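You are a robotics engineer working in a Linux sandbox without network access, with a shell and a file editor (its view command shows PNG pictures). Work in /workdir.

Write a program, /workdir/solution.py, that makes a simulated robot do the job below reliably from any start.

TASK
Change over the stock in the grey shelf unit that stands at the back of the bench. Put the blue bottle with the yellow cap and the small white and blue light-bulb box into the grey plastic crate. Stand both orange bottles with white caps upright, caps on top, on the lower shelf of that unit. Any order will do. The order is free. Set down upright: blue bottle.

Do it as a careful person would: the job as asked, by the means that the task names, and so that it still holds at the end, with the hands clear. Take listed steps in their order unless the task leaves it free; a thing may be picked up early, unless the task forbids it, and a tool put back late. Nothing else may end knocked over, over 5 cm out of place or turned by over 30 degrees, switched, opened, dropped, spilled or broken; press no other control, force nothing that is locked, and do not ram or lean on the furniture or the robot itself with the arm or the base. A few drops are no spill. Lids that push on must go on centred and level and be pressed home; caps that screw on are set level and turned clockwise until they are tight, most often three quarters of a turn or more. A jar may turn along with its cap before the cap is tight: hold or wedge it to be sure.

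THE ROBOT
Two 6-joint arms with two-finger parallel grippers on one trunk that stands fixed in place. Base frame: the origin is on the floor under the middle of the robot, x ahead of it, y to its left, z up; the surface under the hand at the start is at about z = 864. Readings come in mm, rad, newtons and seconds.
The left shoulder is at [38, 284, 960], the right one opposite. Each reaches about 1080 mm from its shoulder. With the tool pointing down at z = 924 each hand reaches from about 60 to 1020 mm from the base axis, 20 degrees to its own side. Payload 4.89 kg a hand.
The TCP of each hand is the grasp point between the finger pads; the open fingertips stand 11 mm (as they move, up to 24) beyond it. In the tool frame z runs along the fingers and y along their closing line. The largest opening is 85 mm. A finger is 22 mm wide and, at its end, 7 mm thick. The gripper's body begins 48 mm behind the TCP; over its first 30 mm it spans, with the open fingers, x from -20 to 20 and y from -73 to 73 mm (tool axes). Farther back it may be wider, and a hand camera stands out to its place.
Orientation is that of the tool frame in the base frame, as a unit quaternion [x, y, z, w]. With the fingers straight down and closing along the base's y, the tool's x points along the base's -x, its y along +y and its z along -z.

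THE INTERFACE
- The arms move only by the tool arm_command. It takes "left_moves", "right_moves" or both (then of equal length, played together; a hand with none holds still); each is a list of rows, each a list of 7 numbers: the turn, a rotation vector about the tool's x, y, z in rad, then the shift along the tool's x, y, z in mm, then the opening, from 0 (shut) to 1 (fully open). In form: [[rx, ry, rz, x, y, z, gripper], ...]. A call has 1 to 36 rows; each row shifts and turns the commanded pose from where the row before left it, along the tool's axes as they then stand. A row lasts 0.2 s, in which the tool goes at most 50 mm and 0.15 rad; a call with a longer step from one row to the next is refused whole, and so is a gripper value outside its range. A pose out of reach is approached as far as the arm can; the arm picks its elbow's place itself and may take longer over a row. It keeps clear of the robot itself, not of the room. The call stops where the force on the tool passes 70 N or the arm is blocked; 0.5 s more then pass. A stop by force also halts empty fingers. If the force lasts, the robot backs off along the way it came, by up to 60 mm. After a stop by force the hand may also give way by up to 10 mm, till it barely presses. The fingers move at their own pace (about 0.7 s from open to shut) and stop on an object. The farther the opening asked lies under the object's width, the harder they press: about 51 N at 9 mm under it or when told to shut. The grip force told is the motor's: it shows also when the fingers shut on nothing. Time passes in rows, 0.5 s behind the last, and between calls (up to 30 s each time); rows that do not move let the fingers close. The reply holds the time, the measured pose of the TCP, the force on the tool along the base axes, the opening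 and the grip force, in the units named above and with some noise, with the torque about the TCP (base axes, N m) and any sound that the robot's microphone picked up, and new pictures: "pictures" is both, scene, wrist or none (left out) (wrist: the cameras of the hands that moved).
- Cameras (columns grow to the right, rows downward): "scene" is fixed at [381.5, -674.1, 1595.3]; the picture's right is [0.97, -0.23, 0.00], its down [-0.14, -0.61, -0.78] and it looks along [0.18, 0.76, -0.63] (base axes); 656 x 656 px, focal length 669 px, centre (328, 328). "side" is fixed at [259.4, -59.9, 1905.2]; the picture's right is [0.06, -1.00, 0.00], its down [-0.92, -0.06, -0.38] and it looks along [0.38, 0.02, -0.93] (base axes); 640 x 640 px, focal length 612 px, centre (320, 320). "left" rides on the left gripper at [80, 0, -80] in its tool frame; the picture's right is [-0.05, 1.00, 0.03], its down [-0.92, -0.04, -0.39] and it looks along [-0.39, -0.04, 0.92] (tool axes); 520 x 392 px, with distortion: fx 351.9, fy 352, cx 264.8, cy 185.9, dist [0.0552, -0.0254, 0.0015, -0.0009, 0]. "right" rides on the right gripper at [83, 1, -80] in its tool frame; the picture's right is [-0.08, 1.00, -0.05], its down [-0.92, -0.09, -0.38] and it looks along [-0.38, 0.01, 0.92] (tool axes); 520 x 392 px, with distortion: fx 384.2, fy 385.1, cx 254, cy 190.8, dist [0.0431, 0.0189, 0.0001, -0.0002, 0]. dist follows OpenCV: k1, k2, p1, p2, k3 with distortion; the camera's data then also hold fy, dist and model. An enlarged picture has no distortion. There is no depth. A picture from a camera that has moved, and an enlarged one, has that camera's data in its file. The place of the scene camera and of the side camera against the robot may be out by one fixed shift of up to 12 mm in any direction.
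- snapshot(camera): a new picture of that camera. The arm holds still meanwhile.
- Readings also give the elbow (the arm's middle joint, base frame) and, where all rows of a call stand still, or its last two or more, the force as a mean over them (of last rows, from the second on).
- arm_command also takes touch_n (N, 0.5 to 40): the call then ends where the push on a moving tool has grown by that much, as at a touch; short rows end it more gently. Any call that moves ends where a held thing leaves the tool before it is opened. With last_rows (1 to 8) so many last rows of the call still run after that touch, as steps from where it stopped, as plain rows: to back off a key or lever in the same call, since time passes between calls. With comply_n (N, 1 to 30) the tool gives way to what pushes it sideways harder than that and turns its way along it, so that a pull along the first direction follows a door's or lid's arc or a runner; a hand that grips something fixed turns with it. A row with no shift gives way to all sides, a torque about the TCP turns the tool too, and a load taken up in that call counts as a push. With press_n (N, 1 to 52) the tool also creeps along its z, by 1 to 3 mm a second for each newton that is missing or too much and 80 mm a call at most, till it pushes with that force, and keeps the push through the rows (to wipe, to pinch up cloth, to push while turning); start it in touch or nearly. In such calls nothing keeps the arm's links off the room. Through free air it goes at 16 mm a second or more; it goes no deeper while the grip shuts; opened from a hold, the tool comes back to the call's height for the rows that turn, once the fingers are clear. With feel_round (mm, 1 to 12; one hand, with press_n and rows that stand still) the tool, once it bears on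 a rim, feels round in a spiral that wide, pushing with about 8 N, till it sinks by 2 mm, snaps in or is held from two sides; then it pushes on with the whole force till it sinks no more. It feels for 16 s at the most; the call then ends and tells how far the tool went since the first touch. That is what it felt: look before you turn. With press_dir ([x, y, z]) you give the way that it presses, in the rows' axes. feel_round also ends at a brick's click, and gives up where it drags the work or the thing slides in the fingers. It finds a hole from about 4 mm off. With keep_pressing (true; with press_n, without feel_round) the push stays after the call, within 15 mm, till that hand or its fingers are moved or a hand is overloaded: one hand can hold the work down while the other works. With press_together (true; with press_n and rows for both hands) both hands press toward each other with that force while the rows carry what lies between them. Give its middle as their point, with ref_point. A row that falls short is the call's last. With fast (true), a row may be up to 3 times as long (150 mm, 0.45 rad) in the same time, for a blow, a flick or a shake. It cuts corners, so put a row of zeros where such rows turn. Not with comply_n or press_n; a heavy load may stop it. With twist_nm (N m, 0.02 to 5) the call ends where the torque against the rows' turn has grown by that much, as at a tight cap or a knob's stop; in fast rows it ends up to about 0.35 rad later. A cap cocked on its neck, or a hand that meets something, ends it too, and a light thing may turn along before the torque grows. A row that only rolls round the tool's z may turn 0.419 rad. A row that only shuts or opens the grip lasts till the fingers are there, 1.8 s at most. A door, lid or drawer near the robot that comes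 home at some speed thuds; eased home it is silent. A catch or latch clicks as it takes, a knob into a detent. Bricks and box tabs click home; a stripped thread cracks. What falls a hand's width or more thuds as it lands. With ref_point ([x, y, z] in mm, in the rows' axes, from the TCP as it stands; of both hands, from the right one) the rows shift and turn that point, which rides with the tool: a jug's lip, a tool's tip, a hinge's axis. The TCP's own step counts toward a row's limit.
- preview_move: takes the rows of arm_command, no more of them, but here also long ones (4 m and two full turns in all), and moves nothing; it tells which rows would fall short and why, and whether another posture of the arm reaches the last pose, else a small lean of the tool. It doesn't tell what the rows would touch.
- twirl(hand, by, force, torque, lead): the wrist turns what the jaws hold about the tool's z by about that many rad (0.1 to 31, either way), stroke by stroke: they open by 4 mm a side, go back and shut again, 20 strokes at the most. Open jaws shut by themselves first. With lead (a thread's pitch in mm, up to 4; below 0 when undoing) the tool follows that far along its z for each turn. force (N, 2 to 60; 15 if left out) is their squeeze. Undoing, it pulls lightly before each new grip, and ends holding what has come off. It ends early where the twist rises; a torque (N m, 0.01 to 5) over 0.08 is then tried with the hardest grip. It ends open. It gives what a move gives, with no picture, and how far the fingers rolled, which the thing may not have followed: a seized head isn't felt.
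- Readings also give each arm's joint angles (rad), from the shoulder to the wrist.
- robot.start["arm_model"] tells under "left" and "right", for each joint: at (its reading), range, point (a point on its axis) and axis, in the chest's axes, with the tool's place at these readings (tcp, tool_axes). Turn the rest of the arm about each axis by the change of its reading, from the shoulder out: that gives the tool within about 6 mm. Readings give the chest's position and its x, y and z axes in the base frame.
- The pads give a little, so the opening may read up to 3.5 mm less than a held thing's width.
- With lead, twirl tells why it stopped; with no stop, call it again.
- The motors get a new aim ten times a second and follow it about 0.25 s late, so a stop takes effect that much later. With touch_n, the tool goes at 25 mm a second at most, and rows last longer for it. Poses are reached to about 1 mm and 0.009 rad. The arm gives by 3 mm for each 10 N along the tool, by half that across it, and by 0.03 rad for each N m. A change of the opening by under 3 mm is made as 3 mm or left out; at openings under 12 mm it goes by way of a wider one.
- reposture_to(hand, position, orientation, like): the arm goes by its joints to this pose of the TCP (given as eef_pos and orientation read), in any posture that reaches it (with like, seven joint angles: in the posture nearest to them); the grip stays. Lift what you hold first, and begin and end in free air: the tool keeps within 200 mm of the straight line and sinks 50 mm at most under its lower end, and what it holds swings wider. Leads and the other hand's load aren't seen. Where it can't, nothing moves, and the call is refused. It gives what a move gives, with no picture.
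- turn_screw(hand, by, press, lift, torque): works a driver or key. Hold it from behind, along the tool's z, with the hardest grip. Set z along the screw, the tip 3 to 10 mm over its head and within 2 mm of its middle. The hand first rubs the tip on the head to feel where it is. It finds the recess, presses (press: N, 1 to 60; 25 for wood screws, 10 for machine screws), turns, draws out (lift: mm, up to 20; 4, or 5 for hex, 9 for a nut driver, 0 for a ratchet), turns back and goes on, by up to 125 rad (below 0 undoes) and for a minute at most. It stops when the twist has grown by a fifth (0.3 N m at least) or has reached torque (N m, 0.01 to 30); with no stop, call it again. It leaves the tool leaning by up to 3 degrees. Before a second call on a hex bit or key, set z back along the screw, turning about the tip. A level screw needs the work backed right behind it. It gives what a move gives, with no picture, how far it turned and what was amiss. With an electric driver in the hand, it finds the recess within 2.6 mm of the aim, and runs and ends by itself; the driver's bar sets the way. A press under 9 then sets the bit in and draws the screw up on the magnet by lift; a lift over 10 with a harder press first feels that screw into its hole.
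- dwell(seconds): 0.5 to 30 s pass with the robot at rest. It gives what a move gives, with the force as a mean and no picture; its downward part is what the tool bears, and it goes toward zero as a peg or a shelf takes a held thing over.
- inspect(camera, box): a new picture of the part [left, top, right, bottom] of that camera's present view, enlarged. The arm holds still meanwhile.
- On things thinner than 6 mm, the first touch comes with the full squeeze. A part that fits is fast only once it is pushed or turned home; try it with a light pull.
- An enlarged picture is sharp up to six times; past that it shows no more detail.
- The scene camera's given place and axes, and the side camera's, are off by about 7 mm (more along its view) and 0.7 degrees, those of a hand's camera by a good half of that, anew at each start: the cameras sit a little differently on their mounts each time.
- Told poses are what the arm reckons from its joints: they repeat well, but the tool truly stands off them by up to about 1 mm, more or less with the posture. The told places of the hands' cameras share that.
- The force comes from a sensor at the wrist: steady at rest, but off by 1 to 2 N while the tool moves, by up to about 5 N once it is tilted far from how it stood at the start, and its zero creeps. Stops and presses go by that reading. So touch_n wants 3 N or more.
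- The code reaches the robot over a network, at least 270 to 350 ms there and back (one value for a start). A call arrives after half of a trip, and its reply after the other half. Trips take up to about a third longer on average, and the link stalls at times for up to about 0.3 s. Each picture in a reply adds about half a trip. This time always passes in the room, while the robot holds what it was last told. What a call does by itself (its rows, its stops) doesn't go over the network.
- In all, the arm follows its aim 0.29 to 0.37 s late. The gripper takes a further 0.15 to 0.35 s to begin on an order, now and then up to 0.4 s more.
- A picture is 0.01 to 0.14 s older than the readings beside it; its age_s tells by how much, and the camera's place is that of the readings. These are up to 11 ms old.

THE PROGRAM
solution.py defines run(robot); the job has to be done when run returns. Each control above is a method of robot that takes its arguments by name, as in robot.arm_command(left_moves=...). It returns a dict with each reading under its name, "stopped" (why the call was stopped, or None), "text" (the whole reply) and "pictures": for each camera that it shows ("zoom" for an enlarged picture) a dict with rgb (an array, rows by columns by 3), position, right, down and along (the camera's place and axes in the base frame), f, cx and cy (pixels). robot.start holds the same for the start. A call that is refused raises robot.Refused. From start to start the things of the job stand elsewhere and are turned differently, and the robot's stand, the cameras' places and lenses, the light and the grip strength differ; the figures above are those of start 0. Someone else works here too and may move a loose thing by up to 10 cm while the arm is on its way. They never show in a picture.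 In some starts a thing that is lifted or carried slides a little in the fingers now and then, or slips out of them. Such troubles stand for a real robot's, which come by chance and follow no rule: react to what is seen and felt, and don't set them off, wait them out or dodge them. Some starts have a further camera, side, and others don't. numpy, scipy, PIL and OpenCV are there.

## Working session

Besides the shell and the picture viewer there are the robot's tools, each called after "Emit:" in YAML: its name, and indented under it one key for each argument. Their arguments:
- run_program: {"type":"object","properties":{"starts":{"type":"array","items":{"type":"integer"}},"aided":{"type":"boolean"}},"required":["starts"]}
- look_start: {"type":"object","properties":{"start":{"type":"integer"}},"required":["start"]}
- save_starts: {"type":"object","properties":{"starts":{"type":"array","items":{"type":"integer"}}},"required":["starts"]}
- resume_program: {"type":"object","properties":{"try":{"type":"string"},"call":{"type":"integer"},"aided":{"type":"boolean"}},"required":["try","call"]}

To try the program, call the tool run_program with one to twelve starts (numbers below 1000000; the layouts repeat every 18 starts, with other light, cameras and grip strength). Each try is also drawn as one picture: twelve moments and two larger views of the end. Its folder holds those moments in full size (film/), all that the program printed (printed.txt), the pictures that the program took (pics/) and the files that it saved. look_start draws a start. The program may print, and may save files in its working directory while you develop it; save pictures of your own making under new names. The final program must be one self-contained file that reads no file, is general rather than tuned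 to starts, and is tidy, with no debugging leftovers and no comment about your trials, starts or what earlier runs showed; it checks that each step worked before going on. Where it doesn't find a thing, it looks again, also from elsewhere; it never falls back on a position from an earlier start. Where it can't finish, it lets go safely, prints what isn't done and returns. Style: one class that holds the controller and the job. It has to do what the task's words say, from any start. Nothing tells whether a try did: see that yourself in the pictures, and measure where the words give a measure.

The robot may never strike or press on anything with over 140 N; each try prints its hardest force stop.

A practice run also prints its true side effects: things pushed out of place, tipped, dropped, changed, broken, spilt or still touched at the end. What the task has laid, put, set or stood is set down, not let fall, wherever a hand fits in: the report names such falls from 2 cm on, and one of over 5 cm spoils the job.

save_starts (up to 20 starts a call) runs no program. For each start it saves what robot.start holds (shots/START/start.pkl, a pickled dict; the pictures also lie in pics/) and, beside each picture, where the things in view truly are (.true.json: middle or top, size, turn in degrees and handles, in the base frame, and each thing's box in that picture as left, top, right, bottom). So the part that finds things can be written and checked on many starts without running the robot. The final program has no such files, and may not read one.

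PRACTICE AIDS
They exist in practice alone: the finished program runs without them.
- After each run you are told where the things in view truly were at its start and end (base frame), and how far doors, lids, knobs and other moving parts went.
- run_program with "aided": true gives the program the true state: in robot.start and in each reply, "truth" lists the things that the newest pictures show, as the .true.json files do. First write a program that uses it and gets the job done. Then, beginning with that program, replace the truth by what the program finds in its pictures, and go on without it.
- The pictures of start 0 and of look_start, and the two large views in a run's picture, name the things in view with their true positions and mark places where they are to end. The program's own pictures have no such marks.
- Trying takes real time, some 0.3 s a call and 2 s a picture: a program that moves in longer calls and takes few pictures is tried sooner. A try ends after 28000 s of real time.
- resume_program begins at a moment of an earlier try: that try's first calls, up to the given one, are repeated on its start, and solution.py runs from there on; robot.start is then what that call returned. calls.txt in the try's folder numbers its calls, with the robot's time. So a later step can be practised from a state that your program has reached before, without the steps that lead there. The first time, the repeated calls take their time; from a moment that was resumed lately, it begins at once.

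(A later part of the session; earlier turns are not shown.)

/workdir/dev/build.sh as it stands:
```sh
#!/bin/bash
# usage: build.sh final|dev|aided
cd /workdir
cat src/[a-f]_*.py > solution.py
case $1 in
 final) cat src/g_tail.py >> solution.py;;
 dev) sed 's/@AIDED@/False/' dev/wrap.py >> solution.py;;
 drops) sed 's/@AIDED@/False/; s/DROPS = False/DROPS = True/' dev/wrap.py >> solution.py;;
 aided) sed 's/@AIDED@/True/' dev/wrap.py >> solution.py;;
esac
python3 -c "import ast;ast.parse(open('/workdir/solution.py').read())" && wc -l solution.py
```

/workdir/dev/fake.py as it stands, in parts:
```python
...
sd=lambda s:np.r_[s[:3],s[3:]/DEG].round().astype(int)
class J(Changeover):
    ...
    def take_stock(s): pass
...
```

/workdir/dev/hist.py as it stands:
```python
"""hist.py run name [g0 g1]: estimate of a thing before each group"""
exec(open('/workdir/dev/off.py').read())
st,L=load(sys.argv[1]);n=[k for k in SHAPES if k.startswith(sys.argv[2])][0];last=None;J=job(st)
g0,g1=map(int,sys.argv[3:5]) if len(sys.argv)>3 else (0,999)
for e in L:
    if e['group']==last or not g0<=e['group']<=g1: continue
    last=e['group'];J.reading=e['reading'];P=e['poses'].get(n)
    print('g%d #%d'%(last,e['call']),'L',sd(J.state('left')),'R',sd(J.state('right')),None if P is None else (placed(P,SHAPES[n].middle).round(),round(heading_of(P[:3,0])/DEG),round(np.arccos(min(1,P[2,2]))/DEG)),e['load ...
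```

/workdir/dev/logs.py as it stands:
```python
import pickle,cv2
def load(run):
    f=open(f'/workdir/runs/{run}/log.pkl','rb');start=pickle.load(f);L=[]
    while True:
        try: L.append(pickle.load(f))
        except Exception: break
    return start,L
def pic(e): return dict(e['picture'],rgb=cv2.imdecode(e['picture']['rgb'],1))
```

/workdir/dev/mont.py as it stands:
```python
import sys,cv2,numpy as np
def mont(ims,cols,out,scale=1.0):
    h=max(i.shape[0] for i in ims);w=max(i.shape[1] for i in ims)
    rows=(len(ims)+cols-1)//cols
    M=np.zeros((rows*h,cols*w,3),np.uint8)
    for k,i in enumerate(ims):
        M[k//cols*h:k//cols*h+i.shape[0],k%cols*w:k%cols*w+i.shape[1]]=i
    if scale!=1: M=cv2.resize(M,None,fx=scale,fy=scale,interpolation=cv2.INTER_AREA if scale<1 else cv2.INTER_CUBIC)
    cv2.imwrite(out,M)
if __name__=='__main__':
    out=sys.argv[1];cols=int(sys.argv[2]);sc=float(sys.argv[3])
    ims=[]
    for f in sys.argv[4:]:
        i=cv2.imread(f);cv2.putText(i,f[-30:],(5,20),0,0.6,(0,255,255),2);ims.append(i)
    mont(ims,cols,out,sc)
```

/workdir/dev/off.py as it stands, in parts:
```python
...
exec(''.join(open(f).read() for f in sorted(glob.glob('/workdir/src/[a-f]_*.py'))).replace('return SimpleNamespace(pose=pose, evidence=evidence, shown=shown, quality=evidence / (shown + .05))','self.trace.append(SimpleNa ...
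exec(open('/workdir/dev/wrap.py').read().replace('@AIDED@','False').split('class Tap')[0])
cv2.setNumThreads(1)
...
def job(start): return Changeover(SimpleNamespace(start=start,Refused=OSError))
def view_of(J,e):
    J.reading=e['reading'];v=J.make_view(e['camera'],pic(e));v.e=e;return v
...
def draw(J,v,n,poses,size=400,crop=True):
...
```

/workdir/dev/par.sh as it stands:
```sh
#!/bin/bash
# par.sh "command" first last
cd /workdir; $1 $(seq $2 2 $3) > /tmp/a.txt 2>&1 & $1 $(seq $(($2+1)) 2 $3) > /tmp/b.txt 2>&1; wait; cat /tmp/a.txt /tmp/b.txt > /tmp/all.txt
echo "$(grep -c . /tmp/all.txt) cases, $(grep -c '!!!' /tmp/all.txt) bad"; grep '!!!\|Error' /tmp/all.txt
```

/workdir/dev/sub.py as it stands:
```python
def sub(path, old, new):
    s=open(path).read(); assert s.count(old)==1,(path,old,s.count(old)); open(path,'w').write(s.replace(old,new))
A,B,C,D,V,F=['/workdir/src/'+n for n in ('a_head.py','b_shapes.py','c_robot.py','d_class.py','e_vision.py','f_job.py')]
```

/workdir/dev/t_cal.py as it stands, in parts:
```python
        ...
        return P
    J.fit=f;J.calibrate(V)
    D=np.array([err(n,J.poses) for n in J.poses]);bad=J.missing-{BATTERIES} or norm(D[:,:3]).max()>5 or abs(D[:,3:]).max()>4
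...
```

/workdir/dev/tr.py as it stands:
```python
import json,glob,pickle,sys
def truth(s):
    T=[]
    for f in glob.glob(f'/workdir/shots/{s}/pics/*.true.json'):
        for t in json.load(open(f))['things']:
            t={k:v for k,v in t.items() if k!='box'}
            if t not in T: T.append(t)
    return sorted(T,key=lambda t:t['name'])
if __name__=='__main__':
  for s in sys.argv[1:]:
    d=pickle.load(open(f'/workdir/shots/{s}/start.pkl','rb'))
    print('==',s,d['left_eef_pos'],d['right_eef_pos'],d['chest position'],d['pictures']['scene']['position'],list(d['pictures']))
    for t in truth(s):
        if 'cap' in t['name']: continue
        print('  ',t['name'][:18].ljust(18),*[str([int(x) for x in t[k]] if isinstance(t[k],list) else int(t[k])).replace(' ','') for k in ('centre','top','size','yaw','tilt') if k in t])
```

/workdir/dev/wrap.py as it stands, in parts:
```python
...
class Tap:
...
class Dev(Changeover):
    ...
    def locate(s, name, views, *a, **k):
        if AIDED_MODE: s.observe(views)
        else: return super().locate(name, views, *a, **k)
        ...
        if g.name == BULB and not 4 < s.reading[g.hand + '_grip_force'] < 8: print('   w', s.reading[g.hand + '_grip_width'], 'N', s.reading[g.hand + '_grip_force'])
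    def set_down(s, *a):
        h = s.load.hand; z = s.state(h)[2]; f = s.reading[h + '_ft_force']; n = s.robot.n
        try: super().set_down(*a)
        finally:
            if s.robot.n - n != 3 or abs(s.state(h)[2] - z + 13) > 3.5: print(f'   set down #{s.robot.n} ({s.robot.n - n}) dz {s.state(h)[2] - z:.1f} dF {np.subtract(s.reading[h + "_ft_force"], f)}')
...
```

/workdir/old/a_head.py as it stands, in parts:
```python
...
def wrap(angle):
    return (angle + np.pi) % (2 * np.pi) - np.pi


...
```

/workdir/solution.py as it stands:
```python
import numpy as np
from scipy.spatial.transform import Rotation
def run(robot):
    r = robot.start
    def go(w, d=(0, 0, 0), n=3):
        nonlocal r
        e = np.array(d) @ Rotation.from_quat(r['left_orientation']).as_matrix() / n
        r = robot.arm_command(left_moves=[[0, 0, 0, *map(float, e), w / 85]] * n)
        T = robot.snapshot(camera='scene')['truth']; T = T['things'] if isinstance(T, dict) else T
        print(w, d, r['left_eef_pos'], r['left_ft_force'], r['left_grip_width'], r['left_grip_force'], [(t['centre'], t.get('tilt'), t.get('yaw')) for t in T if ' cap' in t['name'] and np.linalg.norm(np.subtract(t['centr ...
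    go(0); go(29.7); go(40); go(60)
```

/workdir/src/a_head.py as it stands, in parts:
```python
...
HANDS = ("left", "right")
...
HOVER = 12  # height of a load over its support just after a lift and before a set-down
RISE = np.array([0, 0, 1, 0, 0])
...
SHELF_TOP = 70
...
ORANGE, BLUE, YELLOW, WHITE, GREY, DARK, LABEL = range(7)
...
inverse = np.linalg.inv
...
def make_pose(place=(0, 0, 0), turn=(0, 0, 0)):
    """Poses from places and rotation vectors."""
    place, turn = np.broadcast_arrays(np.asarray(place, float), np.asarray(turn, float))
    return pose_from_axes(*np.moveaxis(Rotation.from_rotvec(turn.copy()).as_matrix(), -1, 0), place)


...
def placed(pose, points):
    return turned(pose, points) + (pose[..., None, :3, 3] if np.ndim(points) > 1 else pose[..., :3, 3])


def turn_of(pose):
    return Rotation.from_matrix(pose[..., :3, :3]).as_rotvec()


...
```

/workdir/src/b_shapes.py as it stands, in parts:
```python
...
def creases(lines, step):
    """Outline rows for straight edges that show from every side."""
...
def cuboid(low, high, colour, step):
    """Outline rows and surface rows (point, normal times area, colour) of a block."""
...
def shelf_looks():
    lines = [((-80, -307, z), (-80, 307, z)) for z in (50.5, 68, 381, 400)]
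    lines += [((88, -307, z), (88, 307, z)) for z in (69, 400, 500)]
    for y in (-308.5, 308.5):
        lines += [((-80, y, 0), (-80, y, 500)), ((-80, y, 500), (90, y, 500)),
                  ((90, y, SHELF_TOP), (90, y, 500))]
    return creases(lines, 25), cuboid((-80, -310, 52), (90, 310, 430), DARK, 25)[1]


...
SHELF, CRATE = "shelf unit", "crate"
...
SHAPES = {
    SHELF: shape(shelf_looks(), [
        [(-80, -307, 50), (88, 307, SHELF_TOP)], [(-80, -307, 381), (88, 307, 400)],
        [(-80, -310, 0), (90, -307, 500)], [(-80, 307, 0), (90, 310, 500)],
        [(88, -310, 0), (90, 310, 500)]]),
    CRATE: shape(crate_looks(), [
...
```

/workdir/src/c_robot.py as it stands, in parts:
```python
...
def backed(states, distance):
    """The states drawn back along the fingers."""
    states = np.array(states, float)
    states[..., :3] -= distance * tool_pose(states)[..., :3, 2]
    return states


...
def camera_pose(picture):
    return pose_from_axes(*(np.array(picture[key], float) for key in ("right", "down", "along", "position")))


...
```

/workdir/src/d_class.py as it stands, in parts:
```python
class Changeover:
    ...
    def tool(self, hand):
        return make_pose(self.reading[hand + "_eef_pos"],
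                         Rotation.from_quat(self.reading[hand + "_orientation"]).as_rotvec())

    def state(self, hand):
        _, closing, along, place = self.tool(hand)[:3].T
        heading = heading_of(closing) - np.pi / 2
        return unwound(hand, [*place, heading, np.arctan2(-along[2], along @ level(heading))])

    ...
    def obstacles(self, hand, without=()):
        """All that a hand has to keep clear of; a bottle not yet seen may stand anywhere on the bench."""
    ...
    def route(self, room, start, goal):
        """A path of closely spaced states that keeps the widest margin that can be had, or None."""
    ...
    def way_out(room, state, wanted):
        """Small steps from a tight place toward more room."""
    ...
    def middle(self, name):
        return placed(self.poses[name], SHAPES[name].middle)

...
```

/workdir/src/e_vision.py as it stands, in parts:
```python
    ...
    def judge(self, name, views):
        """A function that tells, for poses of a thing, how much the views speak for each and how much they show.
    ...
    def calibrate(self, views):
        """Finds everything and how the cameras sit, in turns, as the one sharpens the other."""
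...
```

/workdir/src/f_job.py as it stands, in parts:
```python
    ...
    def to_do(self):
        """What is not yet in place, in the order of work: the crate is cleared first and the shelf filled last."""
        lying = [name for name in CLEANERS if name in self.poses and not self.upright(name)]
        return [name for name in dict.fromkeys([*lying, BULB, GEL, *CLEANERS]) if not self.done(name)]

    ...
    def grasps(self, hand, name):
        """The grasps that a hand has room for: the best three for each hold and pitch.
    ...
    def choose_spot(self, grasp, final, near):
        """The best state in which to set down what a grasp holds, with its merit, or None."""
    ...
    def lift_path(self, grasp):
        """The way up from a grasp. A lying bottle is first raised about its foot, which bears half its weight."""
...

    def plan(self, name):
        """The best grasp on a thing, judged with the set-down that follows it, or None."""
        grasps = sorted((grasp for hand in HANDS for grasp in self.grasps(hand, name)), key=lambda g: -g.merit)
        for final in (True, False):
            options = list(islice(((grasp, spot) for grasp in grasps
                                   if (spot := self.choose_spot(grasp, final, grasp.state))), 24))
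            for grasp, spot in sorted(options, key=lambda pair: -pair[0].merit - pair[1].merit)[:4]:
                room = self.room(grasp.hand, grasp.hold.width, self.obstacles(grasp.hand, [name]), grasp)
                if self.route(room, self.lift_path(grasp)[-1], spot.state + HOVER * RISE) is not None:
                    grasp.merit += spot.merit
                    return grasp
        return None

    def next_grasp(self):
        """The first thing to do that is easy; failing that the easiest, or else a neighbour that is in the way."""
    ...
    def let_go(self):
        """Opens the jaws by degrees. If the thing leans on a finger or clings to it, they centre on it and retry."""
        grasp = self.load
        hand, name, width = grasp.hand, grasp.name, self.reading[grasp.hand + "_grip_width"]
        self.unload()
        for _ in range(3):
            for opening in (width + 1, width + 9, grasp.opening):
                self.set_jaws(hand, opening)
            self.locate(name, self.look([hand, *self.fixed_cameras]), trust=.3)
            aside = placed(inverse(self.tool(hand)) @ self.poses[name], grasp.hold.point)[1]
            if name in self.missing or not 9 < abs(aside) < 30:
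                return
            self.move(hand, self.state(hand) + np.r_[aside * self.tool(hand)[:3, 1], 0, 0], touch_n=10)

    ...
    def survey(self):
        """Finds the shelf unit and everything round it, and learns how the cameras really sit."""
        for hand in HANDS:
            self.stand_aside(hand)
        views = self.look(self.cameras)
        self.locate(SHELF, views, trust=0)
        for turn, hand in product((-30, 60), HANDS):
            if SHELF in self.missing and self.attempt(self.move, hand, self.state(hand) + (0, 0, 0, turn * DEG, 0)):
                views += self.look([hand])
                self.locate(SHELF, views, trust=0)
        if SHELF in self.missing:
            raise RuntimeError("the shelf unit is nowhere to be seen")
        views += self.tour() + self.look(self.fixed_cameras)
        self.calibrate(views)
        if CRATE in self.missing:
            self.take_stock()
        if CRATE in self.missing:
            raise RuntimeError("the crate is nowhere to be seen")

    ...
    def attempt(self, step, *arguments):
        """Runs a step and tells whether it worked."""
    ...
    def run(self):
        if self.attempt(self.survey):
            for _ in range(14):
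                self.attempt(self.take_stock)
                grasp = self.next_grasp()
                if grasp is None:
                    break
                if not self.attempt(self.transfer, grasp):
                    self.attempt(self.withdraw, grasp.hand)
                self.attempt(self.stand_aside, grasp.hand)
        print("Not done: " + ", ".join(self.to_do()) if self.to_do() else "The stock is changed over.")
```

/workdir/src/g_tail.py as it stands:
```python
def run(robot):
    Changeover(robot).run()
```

```bash
cd /workdir; cat > /tmp/r.py <<'EOF'
exec(open('/workdir/dev/off.py').read())
st,L=load('018_start512');J=job(st);J.surveyed=True
for g in (31,32):
    e=[e for e in L if e['group']==g][0];J.reading=e['reading'];J.poses=dict(e['poses']);J.missing=set()
    gr=J.plan(GEL);print(sd(gr.state),gr.merit,gr.hand);h=gr.hand
    room=J.room(h,gr.opening,J.obstacles(h));
    for d in (130,50,0):
        s=backed(gr.state,d);print(d,J.room(h,gr.opening,J.obstacles(h,[GEL]))(s[None]).min().round(1),room(s[None]).argmin(),room(s[None]).shape,end=' ')
        w=J.way_out(room,s,35);print('out',len(w),room(w[-1][None]).min().round(1),sd(w[-1]),end=' ')
        for k in range(4):
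            t=time.time();p=J.route(room,J.state(h),s);print(None if p is None else len(p),'%.0fs'%(time.time()-t),end=' ')
        print()
EOF
timeout 550 python3 /tmp/r.py; cat dev/all.sh; sed -n 1,80p dev/fake.py
```

```text
#!/bin/bash
# offline planning check: all.sh first last
export OMP_NUM_THREADS=1 OPENBLAS_NUM_THREADS=1; cd /workdir
python3 dev/fake.py $(seq $1 2 $2) > /tmp/a.txt 2>&1 &  python3 dev/fake.py $(seq $(($1+1)) 2 $2) > /tmp/b.txt 2>&1; wait
cat /tmp/a.txt /tmp/b.txt | grep -v "changed over" | grep -v -E " m-([0-9]|1[0-9]|2[0-2]) [^/]*$" | sed "s/arc[01] //; s/  */ /g; s/\['battery box'\]//" | tr '\n' '|' | sed 's/|==/\n/g'
import sys,pickle,time;sys.path.insert(0,'/workdir/dev')
from tr import truth
exec(compile(''.join(open(f'/workdir/src/{f}.py').read() for f in ('a_head','b_shapes','c_robot','d_class','f_job')),'all','exec'))
np.set_printoptions(suppress=True,precision=1,linewidth=170)
lp=lambda *a:level_pose(np.array([*a[:3],a[3]*DEG]))
def layout(s):
    P=layout1(s);Q=layout1(s+18)
    c=[k for k in SHAPES if k in P and k in Q][0]
    for k in Q: P.setdefault(k,P[c]@inverse(Q[c])@Q[k])
    L=lp(0,-52,35,-90)@make_pose(turn=(-np.pi/2,0,0))@make_pose((0,0,-113))
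    if CRATE not in P: P[CRATE]=P[CLEANERS[1]]@inverse(L)
    P.setdefault(CLEANERS[1],P[CRATE]@L)
    return P
def layout1(s):
    P={}
    for t in truth(s):
        n=t['name']
        if 'yaw' not in t:
            if 'bulb' not in n: continue
            c=np.array(t['corners']);c=c[c[:,2]<c[:,2].mean()];d=c[1:]-c[0];t=dict(t,yaw=heading_of(d[norm(d).argmin()])/DEG,tilt=0,size=[60,60,115])
        if n=='lower display shelf': P[SHELF]=lp(*(np.array(t['top'])-70*UP),t['yaw']+90)
        elif 'centre' in t and 'cap' not in n and n[:4] in('bath','batt','boxe','grey','toil'):
            k={'bathroom cleaner bottle':CLEANERS[t['tilt']>45],'battery box':BATTERIES,'boxed bulb':BULB,'grey tote':CRATE,'toilet gel bottle':GEL}[n]
            P[k]=lp(*t['centre'],t['yaw'])@make_pose(turn=(-t['tilt']*DEG,0,0))@make_pose((0,0,-t['size'][2]/2))
    return P
def rand_layout(seed):
    r=np.random.default_rng(seed);U=r.uniform
    sh=inverse(lp(U(-1030,-860),U(-195,-10),-U(850,868),U(-7,7)))
    while True:
        P={SHELF:sh,CRATE:sh@lp(U(-470,-297),U(-142,162),0,U(-180,180)),GEL:sh@lp(U(-49,55),U(-28,241),70,U(-180,180)),BULB:sh@lp(U(-43,40),U(-267,22),70,U(-180,180)),
         CLEANERS[0]:sh@lp(U(-600,-320),U(-643,-64),0,U(-180,180)),BATTERIES:sh@lp(U(-580,-305),U(-610,-320),0,U(-180,180))}
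        ok=norm(P[GEL][:2,3]-P[BULB][:2,3])>100
        for n in P:
            if n==SHELF: continue
            pts=placed(P[n],SHAPES[n].outline[:,:3]);pts[:,2]=P[n][2,3]+(60 if n==CRATE else 30)
            if distance_to([s for m in P if m!=n for s in solids_of(P[m],SHAPES[m].blocks)],pts).min()<(4 if n in(GEL,BULB) else 20): ok=False
        if ok: break
    P[CLEANERS[1]]=P[CRATE]@lp(0,-52,35,-90)@make_pose(turn=(-np.pi/2,0,0))@make_pose((0,0,-113))
    return P
import os;VERB=os.environ.get('V')
class Fake:
    class Refused(Exception): pass
    def __init__(s,n):
        s.start=pickle.load(open(f'/workdir/shots/{n}/start.pkl','rb'));s.r=dict(s.start);s.t=0;s.touch=False
    def arm_command(s,touch_n=None,**k):
        (key,rows),=k.items();h=key[:-6];r=s.r=dict(s.r);r['stopped']=None;assert 1<=len(rows)<=36
        T=make_pose(r[h+'_eef_pos'],Rotation.from_quat(r[h+'_orientation']).as_rotvec());J=s.job
        for row in rows:
            assert norm(np.array(row[:3]))<=.15 and norm(np.array(row[3:6]))<=50,row
            T=T@make_pose(row[3:6],row[:3]);s.t+=.2
            if J.load and touch_n:
                c=placed(T@J.load.grip,SHAPES[J.load.name].corners)
                if distance_to(J.obstacles(h,[J.load.name]),c).min()<=0: r['stopped']='touch';s.touch=True;break
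        if not J.load: s.touch=False
        r[h+'_eef_pos']=T[:3,3];r[h+'_orientation']=Rotation.from_matrix(T[:3,:3]).as_quat();s.t+=.8
        w=rows[-1][6]*85;r[h+'_grip_width']=w or J.cur.hold.width;r[h+'_grip_force']=7;r[h+'_ft_force']=[0,0,5.*s.touch]
        return r
sd=lambda s:np.r_[s[:3],s[3:]/DEG].round().astype(int)
class J(Changeover):
    def look(s,c): return []
    def observe(s,v): pass
    def take_stock(s): pass
    def locate(s,n,v,**k): s.poses[n]=s.P[n];s.missing.discard(n)
    def settled(s,n,p): return p
    def calibrate(s,v): s.surveyed=True;s.poses=s.P;s.missing-=set(s.P)
    def viewpoint(s,h,t,*a):
        v=super().viewpoint(h,t,*a)
        if v is None or VERB: print('   view',h,np.array(a)/(DEG,DEG,1),v is not None and (sd(v),round(norm(v[:3]-t))))
        return v
    def transfer(s,g):
        s.cur=g;s.log=[];print(f'  {g.name[:6]:6} {g.hand[0]} z{g.hold.point[2]:.0f} {sd(g.state)[3:]} m{g.merit:.0f} {sd(g.state-g.square)[:4] if (g.state!=g.square).any() else ""} arc{len(s.lift_path(g))-6}',end=' ')
        try: super().transfer(g)
        finally: print(' '.join(s.log))
    def set_down(s,*a):
        super().set_down(*a);n=s.load.name
        s.log.append(f'-> {sd(s.state(s.load.hand))[3:]} {placed(inverse(s.poses[SHELF if n in CLEANERS else CRATE]),s.poses[n][:3,3]).round().astype(int)}')
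    def follow(s,h,path,*a,**k):
        g=s.present_room(h)(path).min(1);L=apart(path[1:],path[:-1])
        if hasattr(s,'log') and (L.sum()>1500 or s.load and L.sum()>800 or g.min()<4 and L.sum()>35 and a!=(8,)): s.log.append(f'{"L" if s.load else "e"}{L.sum():.0f}/{g.min():.0f}/{L[g[1:]<15].sum():.0f}')
        return super().follow(h,path,*a,**k)Traceback (most recent call last):
  File "/tmp/r.py", line 5, in <module>
    gr=J.plan(GEL);print(sd(gr.state),gr.merit,gr.hand);h=gr.hand
                            ^^^^^^^^
AttributeError: 'NoneType' object has no attribute 'state'
```

```bash
cd /workdir; sed -n 81,120p dev/fake.py; cat > /tmp/r.py <<'EOF'
exec(open('/workdir/dev/off.py').read())
st,L=load('018_start512');J=job(st);J.surveyed=True
e=[e for e in L if e['group']==31][0];J.reading=e['reading'];J.poses=dict(e['poses']);J.missing=set()
print({n[:5]:J.middle(n).round() for n in J.poses})
G=sorted((g for h in HANDS for g in J.grasps(h,GEL)),key=lambda g:-g.merit)
for gr in G[:3]+[g for g in G if g.hand=='left'][:2]:
    h=gr.hand;sp=J.choose_spot(gr,True,gr.state);print(sd(gr.state),round(gr.merit),h,sp and round(sp.merit))
    room=J.room(h,gr.opening,J.obstacles(h));
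    for d in (130,0):
        s=backed(gr.state,d);print('  ',d,J.room(h,gr.opening,J.obstacles(h,[GEL]))(s[None]).min().round(1),room(s[None]).argmin(),room(s[None]).shape,end=' ')
        w=J.way_out(room,s,35);print('out',len(w),room(w[-1][None]).min().round(1),sd(w[-1]),end=' ')
        for k in range(3):
            t=time.time();p=J.route(room,J.state(h),s);print(None if p is None else len(p),'%.0fs'%(time.time()-t),end=' ')
        print()
print([(g.hand[0],round(g.merit)) for g in G])
EOF
timeout 550 python3 /tmp/r.py
```

```text
if __name__=='__main__':
  for n in map(int,sys.argv[1:]):
    F=Fake(n if n<100 else n%12);j=F.job=J(F);j.P=layout(n) if n<100 else rand_layout(n);t=time.time();print('==',n,[k for k in SHAPES if k not in j.P] or '')
    j.run();print(f'   cpu {time.time()-t:.0f} robot {F.t:.0f}')
{'shelf': array([1023., -113., 1100.]), 'crate': array([632.,  97., 906.]), 'first': array([1019.,   68., 1035.]), 'secon': array([ 732., -278.,  966.]), 'blue ': array([1050., -137., 1028.]), 'light': array([ 971., -376.,  977.]), 'batte': array([ 591., -496.,  870.])}
[1045 -139 1104   30    0] -14 right -8
   130 -47.0 85 (1, 91) out 23 36.5 [ 912 -271 1129   34    6] 129 0s 129 0s 129 0s 
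   0 12.0 0 (1, 91) out 23 16.5 [1031 -150 1160   32   -6] None 3s None 4s None 4s 
[1049 -146 1104   30    0] -14 right -8
   130 -39.3 85 (1, 91) out 23 36.7 [ 909 -275 1125   32    6] 129 0s 129 0s 129 0s 
   0 14.0 0 (1, 91) out 26 15.9 [1028 -150 1161   32   -7] None 4s 130 3s None 3s 
[1041 -132 1104   30    0] -17 right -8
   130 -50.5 85 (1, 91) out 22 37.9 [ 904 -272 1104   33    8] 130 0s 130 0s 130 0s 
   0 8.4 39 (1, 91) out 22 15.7 [1034 -146 1158   33   -4] None 3s None 4s None 4s 
[('r', -14), ('r', -14), ('r', -17)]
```

```bash
cd /workdir; python3 - <<'EOF'
exec(open('/workdir/dev/sub.py').read())
sub(F,'''                room = self.room(grasp.hand, grasp.hold.width, self.obstacles(grasp.hand, [name]), grasp)
                if self.route(room, self.lift_path(grasp)[-1], spot.state + HOVER * RISE) is not None:
                    grasp.merit += spot.merit
                    return grasp
        return None
''','''                if self.ways_are_free(grasp, spot):
                    grasp.merit += spot.merit
                    return grasp
        return None
''')
sub(F,'''    def plan(self, name):
''','''    def ways_are_free(self, grasp, spot):
        """Whether the empty hand can get to a grasp, and the laden hand from there to a spot."""
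        hand = grasp.hand
        empty = self.room(hand, grasp.opening, self.obstacles(hand))
        laden = self.room(hand, grasp.hold.width, self.obstacles(hand, [grasp.name]), grasp)
        return (self.route(empty, self.state(hand), grasp.state) is not None
                and self.route(laden, self.lift_path(grasp)[-1], spot.state + HOVER * RISE) is not None)

    def plan(self, name):
''')
sub(F,'''        if self.attempt(self.survey):
            for _ in range(14):
                self.attempt(self.take_stock)
                grasp = self.next_grasp()
                if grasp is None:
                    break
                if not self.attempt(self.transfer, grasp):
                    self.attempt(self.withdraw, grasp.hand)
                self.attempt(self.stand_aside, grasp.hand)
''','''        patience = 18 if self.attempt(self.survey) else 0
        while patience > 0 and self.to_do():
            grasp = self.next_grasp()
            patience -= 1 if grasp else 5
            if grasp:
                if not self.attempt(self.transfer, grasp):
                    self.attempt(self.withdraw, grasp.hand)
                self.attempt(self.stand_aside, grasp.hand)
            self.attempt(self.take_stock)
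''')
sub(F,'''        if CRATE in self.missing:
            self.take_stock()
''','''        self.attempt(self.take_stock)
''')
sub('/workdir/dev/fake.py',"def locate(s,n,v,**k): s.poses[n]=s.P[n];s.missing.discard(n)","def locate(s,n,v,**k): s.poses.setdefault(n,s.P[n]);s.missing.discard(n)")
EOF
cat > dev/resume.py <<'EOF'
"""resume.py run group hold 'code': solution.py that restores the state logged at a group and runs code"""
exec(open('/workdir/dev/off.py').read())
st,L=load(sys.argv[1]);e=[e for e in L if e['group']==int(sys.argv[2])][0]
for p in st['pictures'].values(): p['rgb']=p['rgb'].shape
os.system('/workdir/dev/build.sh dev')
open('/workdir/solution.py','a').write(f'''
def run(robot):
    st, e = pickle.loads({pickle.dumps((st,{k:e[k] for k in ('poses','mounts','load')}))!r})
    for p in st['pictures'].values(): p['rgb'] = np.zeros(p['rgb'])
    t = Tap(robot); t.start = st; j = Dev(t); j.reading = robot.start; j.group = 0; j.drops = {{}}; j.file = open('log.pkl', 'wb'); pickle.dump(st, j.file)
    j.poses, j.mounts, j.missing, j.surveyed = e['poses'], e['mounts'], set(SHAPES) - set(e['poses']), True
    j.openings = {{h: min(j.reading[h + '_grip_width'], 85) for h in HANDS}}
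    if e['load']:
        g = j.load = SimpleNamespace(**e['load']); g.hold = SHAPES[g.name].holds[{sys.argv[3]}]; g.opening = min(g.hold.width + 30, 85); j.openings[g.hand] = g.hold.squeeze; j.poses[g.name] = j.tool(g.hand) @ g.grip
    {sys.argv[4]}
''')
EOF
python3 - <<'EOF'
exec(open('/workdir/dev/sub.py').read())
sub('/workdir/dev/wrap.py','''    def set_down(s, *a):
''','''    def let_go(s):
        n = s.robot.n; g = s.load; before = s.poses[g.name]; super().let_go()
        aside = placed(inverse(s.tool(g.hand)) @ s.poses[g.name], g.hold.point)[1]
        if s.robot.n - n > 6 or abs(aside) > 6 or g.name in s.missing: print(f'   let go #{n}+{s.robot.n - n} aside {aside:.1f}', s.missing)
    def set_down(s, *a):
''')
EOF
python3 dev/resume.py 018_start522 17 0 "j.let_go(); j.withdraw('left'); j.stand_aside('right'); j.observe(j.look(j.cameras)); print(sd(j.state('right')))"
sed -i 's/for opening in (width + 1, width + 9, grasp.opening):/for opening in (width + 1, width + 9, grasp.opening)[_ == 0:]:/' solution.py
```

```text
1449 solution.py
```

Emit:
resume_program:
  try: "018_start522"
  call: 66
  aided: true

```text
start 522: the program ran to its end; ended at 249 s after 19 calls; force stops 0; side effects: none; picture: runs/024_start522/film.png
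truly, at the start (base frame, mm): bathroom cleaner bottle middle [502.0, 36.0, 899.0], turned -74.0 degrees; lower display shelf top [864.0, 125.0, 934.0], turned -87.0 degrees; boxed bulb middle [843.0, -43.0, 992.0], turned -17.0 degrees; tote top [487.0, 86.0, 876.0], turned 16.0 degrees; toilet gel bottle middle [886.0, 128.0, 1028.0], turned 151.0 degrees; bathroom cleaner bottle middle [479.0, -321.0, 977.0], turned -89.0 degrees; bathroom cleaner cap middle [479.0, -321.0, 1079.0], turned -89.0 degrees; grey tote middle [487.0, 86.0, 919.0], turned 16.0 degrees; battery box middle [362.0, -328.0, 884.0], turned -87.0 degrees; bathroom cleaner cap middle [599.0, 64.0, 899.0], turned -74.0 degrees
truly, at the end (base frame, mm): bathroom cleaner bottle middle [822.0, 346.0, 1047.0], turned -104.0 degrees; lower display shelf top [864.0, 125.0, 934.0], turned -87.0 degrees; boxed bulb middle [843.0, -43.0, 992.0], turned -17.0 degrees; tote top [487.0, 86.0, 876.0], turned 16.0 degrees; toilet gel bottle middle [886.0, 128.0, 1028.0], turned 151.0 degrees; bathroom cleaner bottle middle [479.0, -321.0, 977.0], turned -89.0 degrees; bathroom cleaner cap middle [822.0, 346.0, 1149.0], turned -104.0 degrees; toilet gel cap middle [886.0, 128.0, 1129.0], turned 151.0 degrees; bathroom cleaner cap middle [479.0, -321.0, 1079.0], turned -89.0 degrees; kitchen scale middle [595.0, -688.0, 873.0], turned -86.0 degrees; clear key middle [721.0, -387.0, 966.0], slid to -0.0 (shut 0.0, open 2.0); price labeller middle [771.0, -420.0, 972.0], turned -87.0 degrees; print key middle [718.0, -332.0, 966.0], slid to -0.0 (shut 0.0, open 2.0); grey tote middle [487.0, 86.0, 919.0], turned 16.0 degrees; labeller roll lid middle [806.0, -358.0, 970.0], turned to -0.0 degrees (shut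 0.0, open 105.0)
truly, parts that move: clear key slides from 0 (shut) to 2 (open) mm: -0 at the start, -0 to -0 on the way, -0 at the end; print key slides from 0 (shut) to 2 (open) mm: -0 at the start, -0 to -0 on the way, -0 at the end; labeller roll lid turns from 0 (shut) to 105 (open) degrees: -0 at the start, -0 to -0 on the way, -0 at the end
   let go #0+12 aside 2.2 set()
[ 530 -590 1230   80   55]
```

```bash
cd /workdir; dev/build.sh final; timeout 570 dev/all.sh 0 17
```

```text
1334 solution.py
== 0 | cpu 11 robot 234
 2 | first r z150 [ 2 38] m-21 e50/4/50 -> [-30 38] [ -5 -240 68] e120/4/80| light- l z85 [-35 45] m-25 -> [75 45] [100 70 10]| second r z215 [28 90] m-26 [-4 7 0 0] arc2 e134/3/63 -> [0 0] [ -5 -40 68]| cpu 19 robot 240
 4 | cpu 12 robot 212
 6 | blue b l z184 [ 0 16] m-11 L454/3/19 -> [-45 16] [-100 -35 10]| cpu 13 robot 217
 8 | light- r z85 [-29 30] m-27 [4 7 0 0] -> [105 30] [-75 -35 10]| cpu 11 robot 224
 10 | cpu 13 robot 223
 12 | cpu 11 robot 204
 14 | cpu 9 robot 222
 16 | light- l z85 [-11 38] m-11 [-2 -8 0 0] e50/4/50 -> [-60 38] [-75 0 10]| cpu 10 robot 236
 1 | cpu 10 robot 233
 3 | cpu 9 robot 234
 5 | second l z215 [145 90] m-17 [-5 -7 0 0] arc26 L837/20/0 -> [0 0] [ -5 -200 68]| cpu 10 robot 247
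 7 | light- l z85 [36 38] m-11 [-5 6 0 0] e50/4/50 -> [30 38] [-75 35 10]| cpu 11 robot 223
 9 | light- l z85 [-21 45] m-15 [-3 -7 0 0] e50/4/50 -> [ 0 45] [75 35 10]| cpu 9 robot 242
 11 | blue b l z184 [ 0 16] m-23 -> [15 16] [100 70 10]| cpu 16 robot 211
 13 | cpu 15 robot 228
 15 | cpu 11 robot 222
 17 | cpu 10 robot 222|
```

```bash
cd /workdir; cat dev/mk_surveys.py; python3 dev/hist.py 011_start307 crate 10 45 | cut -d'(' -f3 | cut -c1-40 | uniq -c
```

```text
"""collect the survey views of every logged run, with true poses and mounts fitted to them"""
exec(open('/workdir/dev/off.py').read())
from fake import layout
os.makedirs('/workdir/dev/surveys',exist_ok=True);M={}
for p in sorted(glob.glob('/workdir/runs/*/log.pkl')):
    run=p.split('/')[-2];out=f'/workdir/dev/surveys/{run}.pkl'
    if run<'009': continue
    if not os.path.exists(out):
        st,L=load(run);E=[e for e in L if e['group']<=10]
        if len(E)<11: continue
        J=job(st);T=layout(int(run.split('start')[1])%18);V=[view_of(J,e) for e in E]
        J.poses=dict(T);J.surveyed=True;fr=J.freedom;J.freedom=lambda n,P:(fr(n,P)[0],fr(n,P)[1]*.02)
        J.fit(dict(T),V,(30,25,20,14,10,7,5,4),list(J.cameras))
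        pickle.dump((st,E,T,J.mounts),open(out,'wb'))
    for c,m in pickle.load(open(out,'rb'))[3].items(): M.setdefault(c in HANDS,[]).append(np.r_[turn_of(m)/DEG,m[:3,3]])
np.set_printoptions(precision=2)
for k,v in M.items(): print(k,len(v),np.sqrt(np.mean(np.square(v),0)),np.abs(v).max(0))
      1 g10 #25 L [ 435  556 1399  -54   55] R [
      1 [535., 256., 910.]), 132, 0) None w85 85
      3 [535., 256., 910.]), 132, 0) None w67 85
      3 [535., 256., 910.]), 132, 0) secon w36 8
      5 [535., 256., 910.]), 132, 0) None w68 85
      3 [535., 256., 910.]), 132, 0) light w68 5
      2 [535., 256., 910.]), 132, 0) None w68 85
      3 [535., 256., 910.]), 132, 0) None w61 85
      3 [535., 256., 910.]), 132, 0) blue  w29 8
      2 [535., 256., 910.]), 132, 0) None w61 85
      3 [535., 256., 910.]), 132, 0) None w61 67
      3 [535., 256., 910.]), 132, 0) first w61 3
      2 [535., 256., 910.]), 132, 0) None w61 68
```

```bash
cd /workdir; python3 dev/mk_surveys.py; ls dev/surveys | wc -l; dev/par.sh "python3 dev/t_cal.py 1.5" 1000 1047
```

```text
False 94 [0.41 0.34 0.3  6.87 7.78 6.7 ] [ 1.59  1.16  0.81 21.15 33.56 17.59]
True 94 [0.27 0.26 0.25 2.74 2.47 4.99] [ 0.72  0.75  0.64  5.94  7.92 12.26]
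47
Still running in the background as job /tmp/bash_jobs.1000/abd5db7a90d0 (pid 31701).
```

```bash
cat /tmp/bash_jobs.1000/abd5db7a90d0/stdout | tail -n +4
```

```text
48 cases, 3 bad
!!! 1006 109- first 42 |41 11 1 27 1 3 1 |40 11 3 28 3 3 3 |38 11 2 21 2 2 2  q 15 62 32 39 47 29 65 53s
!!! 1025 307 first 13 |2 17 8 1 2 2 2 |1 17 8 1 1 2 2 |1 17 8 1 1 2 2  q 25 66 44 42 58 53 76 56s
!!! 1045 523 first 25 |2 20 1 12 2 2 1 |1 20 1 12 1 2 1 |1 20 1 12 1 2 1  q 21 62 40 42 56 50 73 56s
```

```bash
cd /workdir; cp dev/t_cal.py /tmp/tc.py; cat >> /tmp/tc.py <<'EOF'
    print(err(SHELF,J.poses),J.judge(SHELF,V)(np.array([T[SHELF],J.poses[SHELF]]),3))
    mont([draw(J,v,SHELF,[T[SHELF],J.poses[SHELF]],size=330,crop=False) for v in V],4,'/workdir/pics/see.png')
EOF
python3 /tmp/tc.py 1.5 1006; grep -o ' q [0-9]*' /tmp/all.txt | sort | uniq -c | tr '\n' ';'
```

```text
!!! 1006 109- first 42 |41 11 1 27 1 3 1 |40 11 3 28 3 3 3 |38 11 2 21 2 2 2  q 15 62 32 39 47 29 65 54s
[-7.2 37.5 -1.   0.2  1.7] [[0.6 0.6]
 [3.9 4. ]]
      1  q 11;      2  q 15;      1  q 17;      1  q 18;      2  q 19;      4  q 20;      3  q 21;      3  q 22;      6  q 23;      4  q 24;      6  q 25;      5  q 26;      7  q 27;      2  q 28;      1  q 30;
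```

View /workdir/pics/see.png

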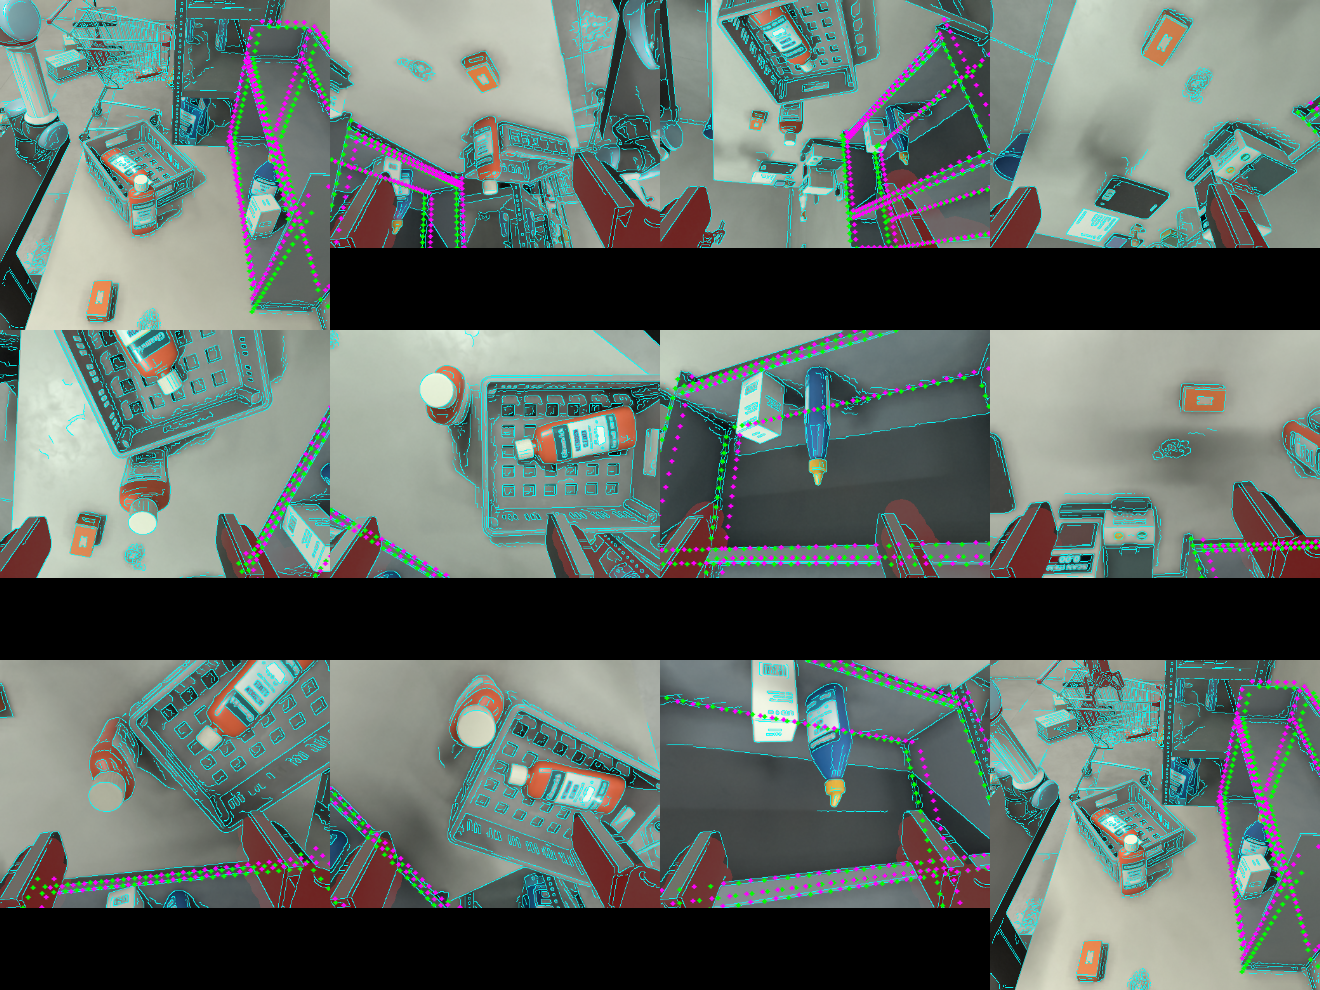

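```bash
cd /workdir; cp dev/t_cal.py /tmp/tc.py; python3 - <<'EOF'
s=open('/tmp/tc.py').read()
s=s.replace("J.fit=f;J.calibrate(V)","""loc=J.locate
    def l(n,v,**k):
        loc(n,v,**k)
        if n==SHELF: print([(err(n,{n:t.pose}),round(t.quality,3)) for t in J.trace],'truth',J.judge(n,v)(T[n][None],3 if J.surveyed else 8)[0,0]/4)
    J.locate=l;J.fit=f;J.calibrate(V)""")
s+='''    R=J.judge(SHELF,V);P=fit({SHELF:T[SHELF]},V,(12,8,5,3))[SHELF];print(err(SHELF,{SHELF:P}))
    for sl in (3,8): print(sl,(25*R(P@make_pose(np.outer(np.arange(-50,51,10),(0,1,0))),sl)[0]))
    for c in M: d=J.mounts[c]@V[[v.camera for v in V].index(c)].told@inverse(M[c]@inverse(camera_pose([e for e in E if e['camera']==c][0]['picture']))) if c!='side' else np.eye(4);print(c,turn_of(d)/DEG,d[:3,3],turn_of(M[c])/DEG,M[c][:3,3])
'''
open('/tmp/tc.py','w').write(s)
EOF
python3 /tmp/tc.py 1.5 1006 | sed 's/np.float64//g; s/array//g'
```

```text
[(([-16.2,  37.3,  12. ,   0.2,   0.9]), (0.227)), (([-16.2,  37.3,  12. ,   0.2,   0.9]), (0.227)), (([-17.9,  38.2,  12. ,   0.2,   1. ]), (0.233))] truth 0.1918075147254894
[(([-19.3,  35.6,  -0.4,   0.2,   0.1]), (0.214)), (([-19.3,  35.6,  -0.4,   0.2,   0.1]), (0.214)), (([-26.3,  42.9,  12.1,   0.2,   1.5]), (0.231))] truth 0.18134470414813772
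[(([-14. ,  37.2,  -2. ,   0.2,   1.3]), (0.12)), (([-13.9,  34. ,  -1.9,   0.2,   1.4]), (0.124)), (([-9.5, 34.2, -1.1,  0.2,  1.9]), (0.13))] truth 0.10257365503939726
!!! 1006 109- first 42 |41 11 1 27 1 3 1 |40 11 3 28 3 3 3 |38 11 2 21 2 2 2  q 15 62 32 39 47 29 65 56s
[-0.1  0.4 -0.9  0.   0.2]
3 [ 8.9  9.4  8.6  8.8 10.6 14.9 15.  13.4 15.2 11.1 11.1]
8 [14.5 14.7 14.8 16.4 18.7 21.  21.4 19.7 19.9 17.4 17.1]
scene [1.5 0.9 1. ] [-10.4  42.3 -18.7] [ 1.6 -1.2  0.3] [13.5 25.6 -3.8]
right [-0.2  0.1  0.1] [-0.4 -0.8 -0.2] [0.1 0.3 0.1] [-1.8 -7.9  2.7]
left [-0.1 -0.1 -0. ] [ 0.1 -0.2 -1.3] [-0.2 -0.  -0.1] [-5.7  2.4  2.6]
side [0. 0. 0.] [0. 0. 0.] [ 0.2 -0.1  0.3] [-3.4  7.9  7.2]
```

```bash
cd /workdir; cat dev/t_shelf.py; cat > /tmp/ls.py <<'EOF'
"""per-line evidence of the shelf at the true pose and shifted, with calibrated cameras"""
exec(open('/workdir/dev/off.py').read())
lines={f'f{z}':[((-80,-307,z),(-80,307,z))] for z in (50.5,68,381,400)}
lines.update({f'b{z}':[((88,-307,z),(88,307,z))] for z in (69,400,500)})
Y=(-308.5,308.5)
lines.update(post=[((-80,y,0),(-80,y,500)) for y in Y],top=[((-80,y,500),(90,y,500)) for y in Y],rear=[((90,y,70),(90,y,500)) for y in Y],
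 junc=[((-80,y,69),(88,y,69)) for y in (-307,307)],junc2=[((-80,y,400),(88,y,400)) for y in (-307,307)],foot=[((-80,y,0),(90,y,0)) for y in (-310,310)])
S=SHAPES[SHELF];S.surface=S.surface[:0];out={}
for run in sorted(p.split('/')[-2] for p in glob.glob('/workdir/runs/018*/log.pkl'))[::2]:
    st,L=load(run);J=job(st);J.surveyed=True;e=[e for e in L if e['group']==11][0];J.poses=e['poses'];J.mounts=e['mounts']
    V=[view_of(J,e) for e in L if e['group']<=10]
    for k,VV in enumerate(([v for v in V if v.camera in HANDS],[v for v in V if v.camera=='scene'])):
      R=J.judge(SHELF,VV);P=J.poses[SHELF]@make_pose(np.array([(0,0,0),(0,-30,0),(0,30,0)]))
      for n,l in lines.items():
        S.outline=creases(l,10);r=R(P,4);out.setdefault((n,k),[]).append([r[0,0],r[0,1:].mean(),r[1,0]])
np.set_printoptions(precision=2)
for n in lines: print(n,np.mean(out[n,0],0),np.mean(out[n,1],0))
EOF
python3 /tmp/ls.py
```

```text
exec(open('/workdir/dev/off.py').read())
drop=sys.argv[1].split(',')
runs=sys.argv[2:] or sorted(os.path.basename(os.path.dirname(p)) for p in glob.glob('/workdir/runs/009*/log.pkl')+glob.glob('/workdir/runs/01*/log.pkl'))
for run in runs:
    st,L=load(run);J=job(st);t=time.time()
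    V=[view_of(J,e) for e in L if e['group']==1 and e['camera'] not in drop]
    T={}
    for e in L[::-1]: T.update(e['truth'])
    J.locate(SHELF,V)
    e,a=J.judge(SHELF,V)(T[SHELF][None],3)[:,0]
    print(run,[v.camera for v in V],'true %.2f/%.1f'%(e/(a+.05),a),[('%.2f/%.1f'%(f.quality,f.shown),diff(SHELF,T[SHELF],f.pose).round()) for f in J.trace],'MISSING'*(SHELF in J.missing),flush=True)
    if len(runs)==1:
        ims=[draw(J,v,SHELF,[T[SHELF],J.trace[0].pose],600,False) for v in V]
        ims=[np.pad(i,((0,600-i.shape[0]),(0,0),(0,0))) for i in ims]
        while len(ims)<4: ims.append(0*ims[0])
        cv2.imwrite('/workdir/pics/see.png',np.vstack([np.hstack(ims[:2]),np.hstack(ims[2:])]))
f50.5 [2.29 2.19 2.77] [0.83 0.79 0.98]
f68 [1.72 1.65 2.76] [0.61 0.58 0.98]
f381 [0.73 0.71 0.89] [0.83 0.8  0.99]
f400 [0.69 0.67 0.83] [0.68 0.65 0.97]
b69 [0.51 0.47 1.28] [0.15 0.14 0.75]
b400 [0.21 0.21 0.88] [0.13 0.12 0.7 ]
b500 [0.02 0.02 0.03] [0.21 0.21 0.26]
post [ 0.71 -0.1   1.12] [ 0.72 -0.05  0.95]
top [0.06 0.05 0.1 ] [ 0.26 -0.03  0.32]
rear [ 0.22 -0.05  0.77] [ 0.02 -0.05  0.58]
junc [ 0.79 -0.09  1.94] [ 0.26 -0.05  0.92]
junc2 [0.21 0.18 0.4 ] [0.33 0.   0.68]
foot [ 0.17 -0.16  2.09] [ 0.06 -0.06  0.88]
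```

```bash
cd /workdir; python3 - <<'EOF'
exec(open('/workdir/dev/sub.py').read())
sub(B,'''    for y in (-308.5, 308.5):
        lines += [((-80, y, 0), (-80, y, 500)), ((-80, y, 500), (90, y, 500)),
                  ((90, y, SHELF_TOP), (90, y, 500))]
    return creases(lines, 25), cuboid((-80, -310, 52), (90, 310, 430), DARK, 25)[1]
''','''    ends = []  # they alone fix the unit along its length, so their points lie closer
    for y in (-308.5, 308.5):
        lines.append(((90, y, SHELF_TOP), (90, y, 500)))
        ends += [((-80, y, 0), (-80, y, 500)), ((-80, y, 500), (90, y, 500)), ((-80, y, 68), (88, y, 68))]
    return np.vstack([creases(lines, 28), creases(ends, 13)]), cuboid((-80, -310, 52), (90, 310, 430), DARK, 25)[1]
''')
EOF
python3 /tmp/tc.py 1.5 1006 | sed 's/np.float64//g; s/array//g' | head -8
```

```text
[(([-19.7,  35. ,  12.2,   0.2,   1. ]), (0.201)), (([-19.7,  35. ,  12.2,   0.2,   1. ]), (0.201)), (([-20.5,  41.3,  16.9,   0.3,   1.4]), (0.197))] truth 0.15724456137762371
[(([-16.9,  15.8,  -0.7,   0.2,   1.6]), (0.23)), (([-16.9,  15.8,  -0.7,   0.2,   1.6]), (0.23)), (([-16. ,  15. ,  -0.3,   0.2,   1.7]), (0.234))] truth 0.18976421793615414
[(([ 0.7, -0.5, -1.1,  0.2,  0.4]), (0.232)), (([ 0.9, -0.7, -1.3,  0.2,  0.4]), (0.236)), (([ 1.3, -0.4, -1.9,  0.2,  0.3]), (0.242))] truth 0.2165780193833234
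!!! 1006 109- first 42 |23 11 2 27 2 3 2 |1 11 2 21 2 2 2 |2 11 2 21 2 2 2  q 24 69 42 47 59 51 76 52s
[ 0.8 -0.2 -1.   0.   0.3]
3 [ 9.   8.5  7.7  8.6 13.  24.2 20.4 15.3 14.   9.9  9.5]
8 [12.8 13.1 14.2 17.6 22.9 28.9 27.1 20.2 17.6 15.  13.2]
scene [-1.3  0.5 -0.2] [ -8.6 -21.6   6.4] [ 1.6 -1.2  0.3] [13.5 25.6 -3.8]
```

```bash
cd /workdir; sed 's/^    s+=. first %.0f.%norm(err(SHELF,J.poses)\[:3\]);fit=J.fit/    print("!!!"*bool(norm(err(SHELF,J.poses)[:3])>70 or J.trace[0].quality<.14),s,err(SHELF,J.poses).round(),"q %.2f"%J.trace[0].quality,flush=True);continue/' dev/t_cal.py > dev/t_first.py; dev/par.sh "python3 dev/t_first.py 1.3" 3000 3093; grep -o 'q 0.[0-9]*' /tmp/all.txt | sort | uniq -c | tr '\n' ';' | sed 's/  */ /g'; dev/par.sh "python3 dev/t_cal.py 1.5" 2000 2046; grep -o ' q [0-9]*' /tmp/all.txt | sort | uniq -c | tr '\n' ';'| sed 's/  */ /g'
```

```text
94 cases, 0 bad
 8 q 0.15; 7 q 0.16; 8 q 0.17; 9 q 0.18; 7 q 0.19; 21 q 0.20; 13 q 0.21; 8 q 0.22; 8 q 0.23; 2 q 0.24; 3 q 0.25;
Still running in the background as job /tmp/bash_jobs.1000/36e4d767259b (pid 32166).
```

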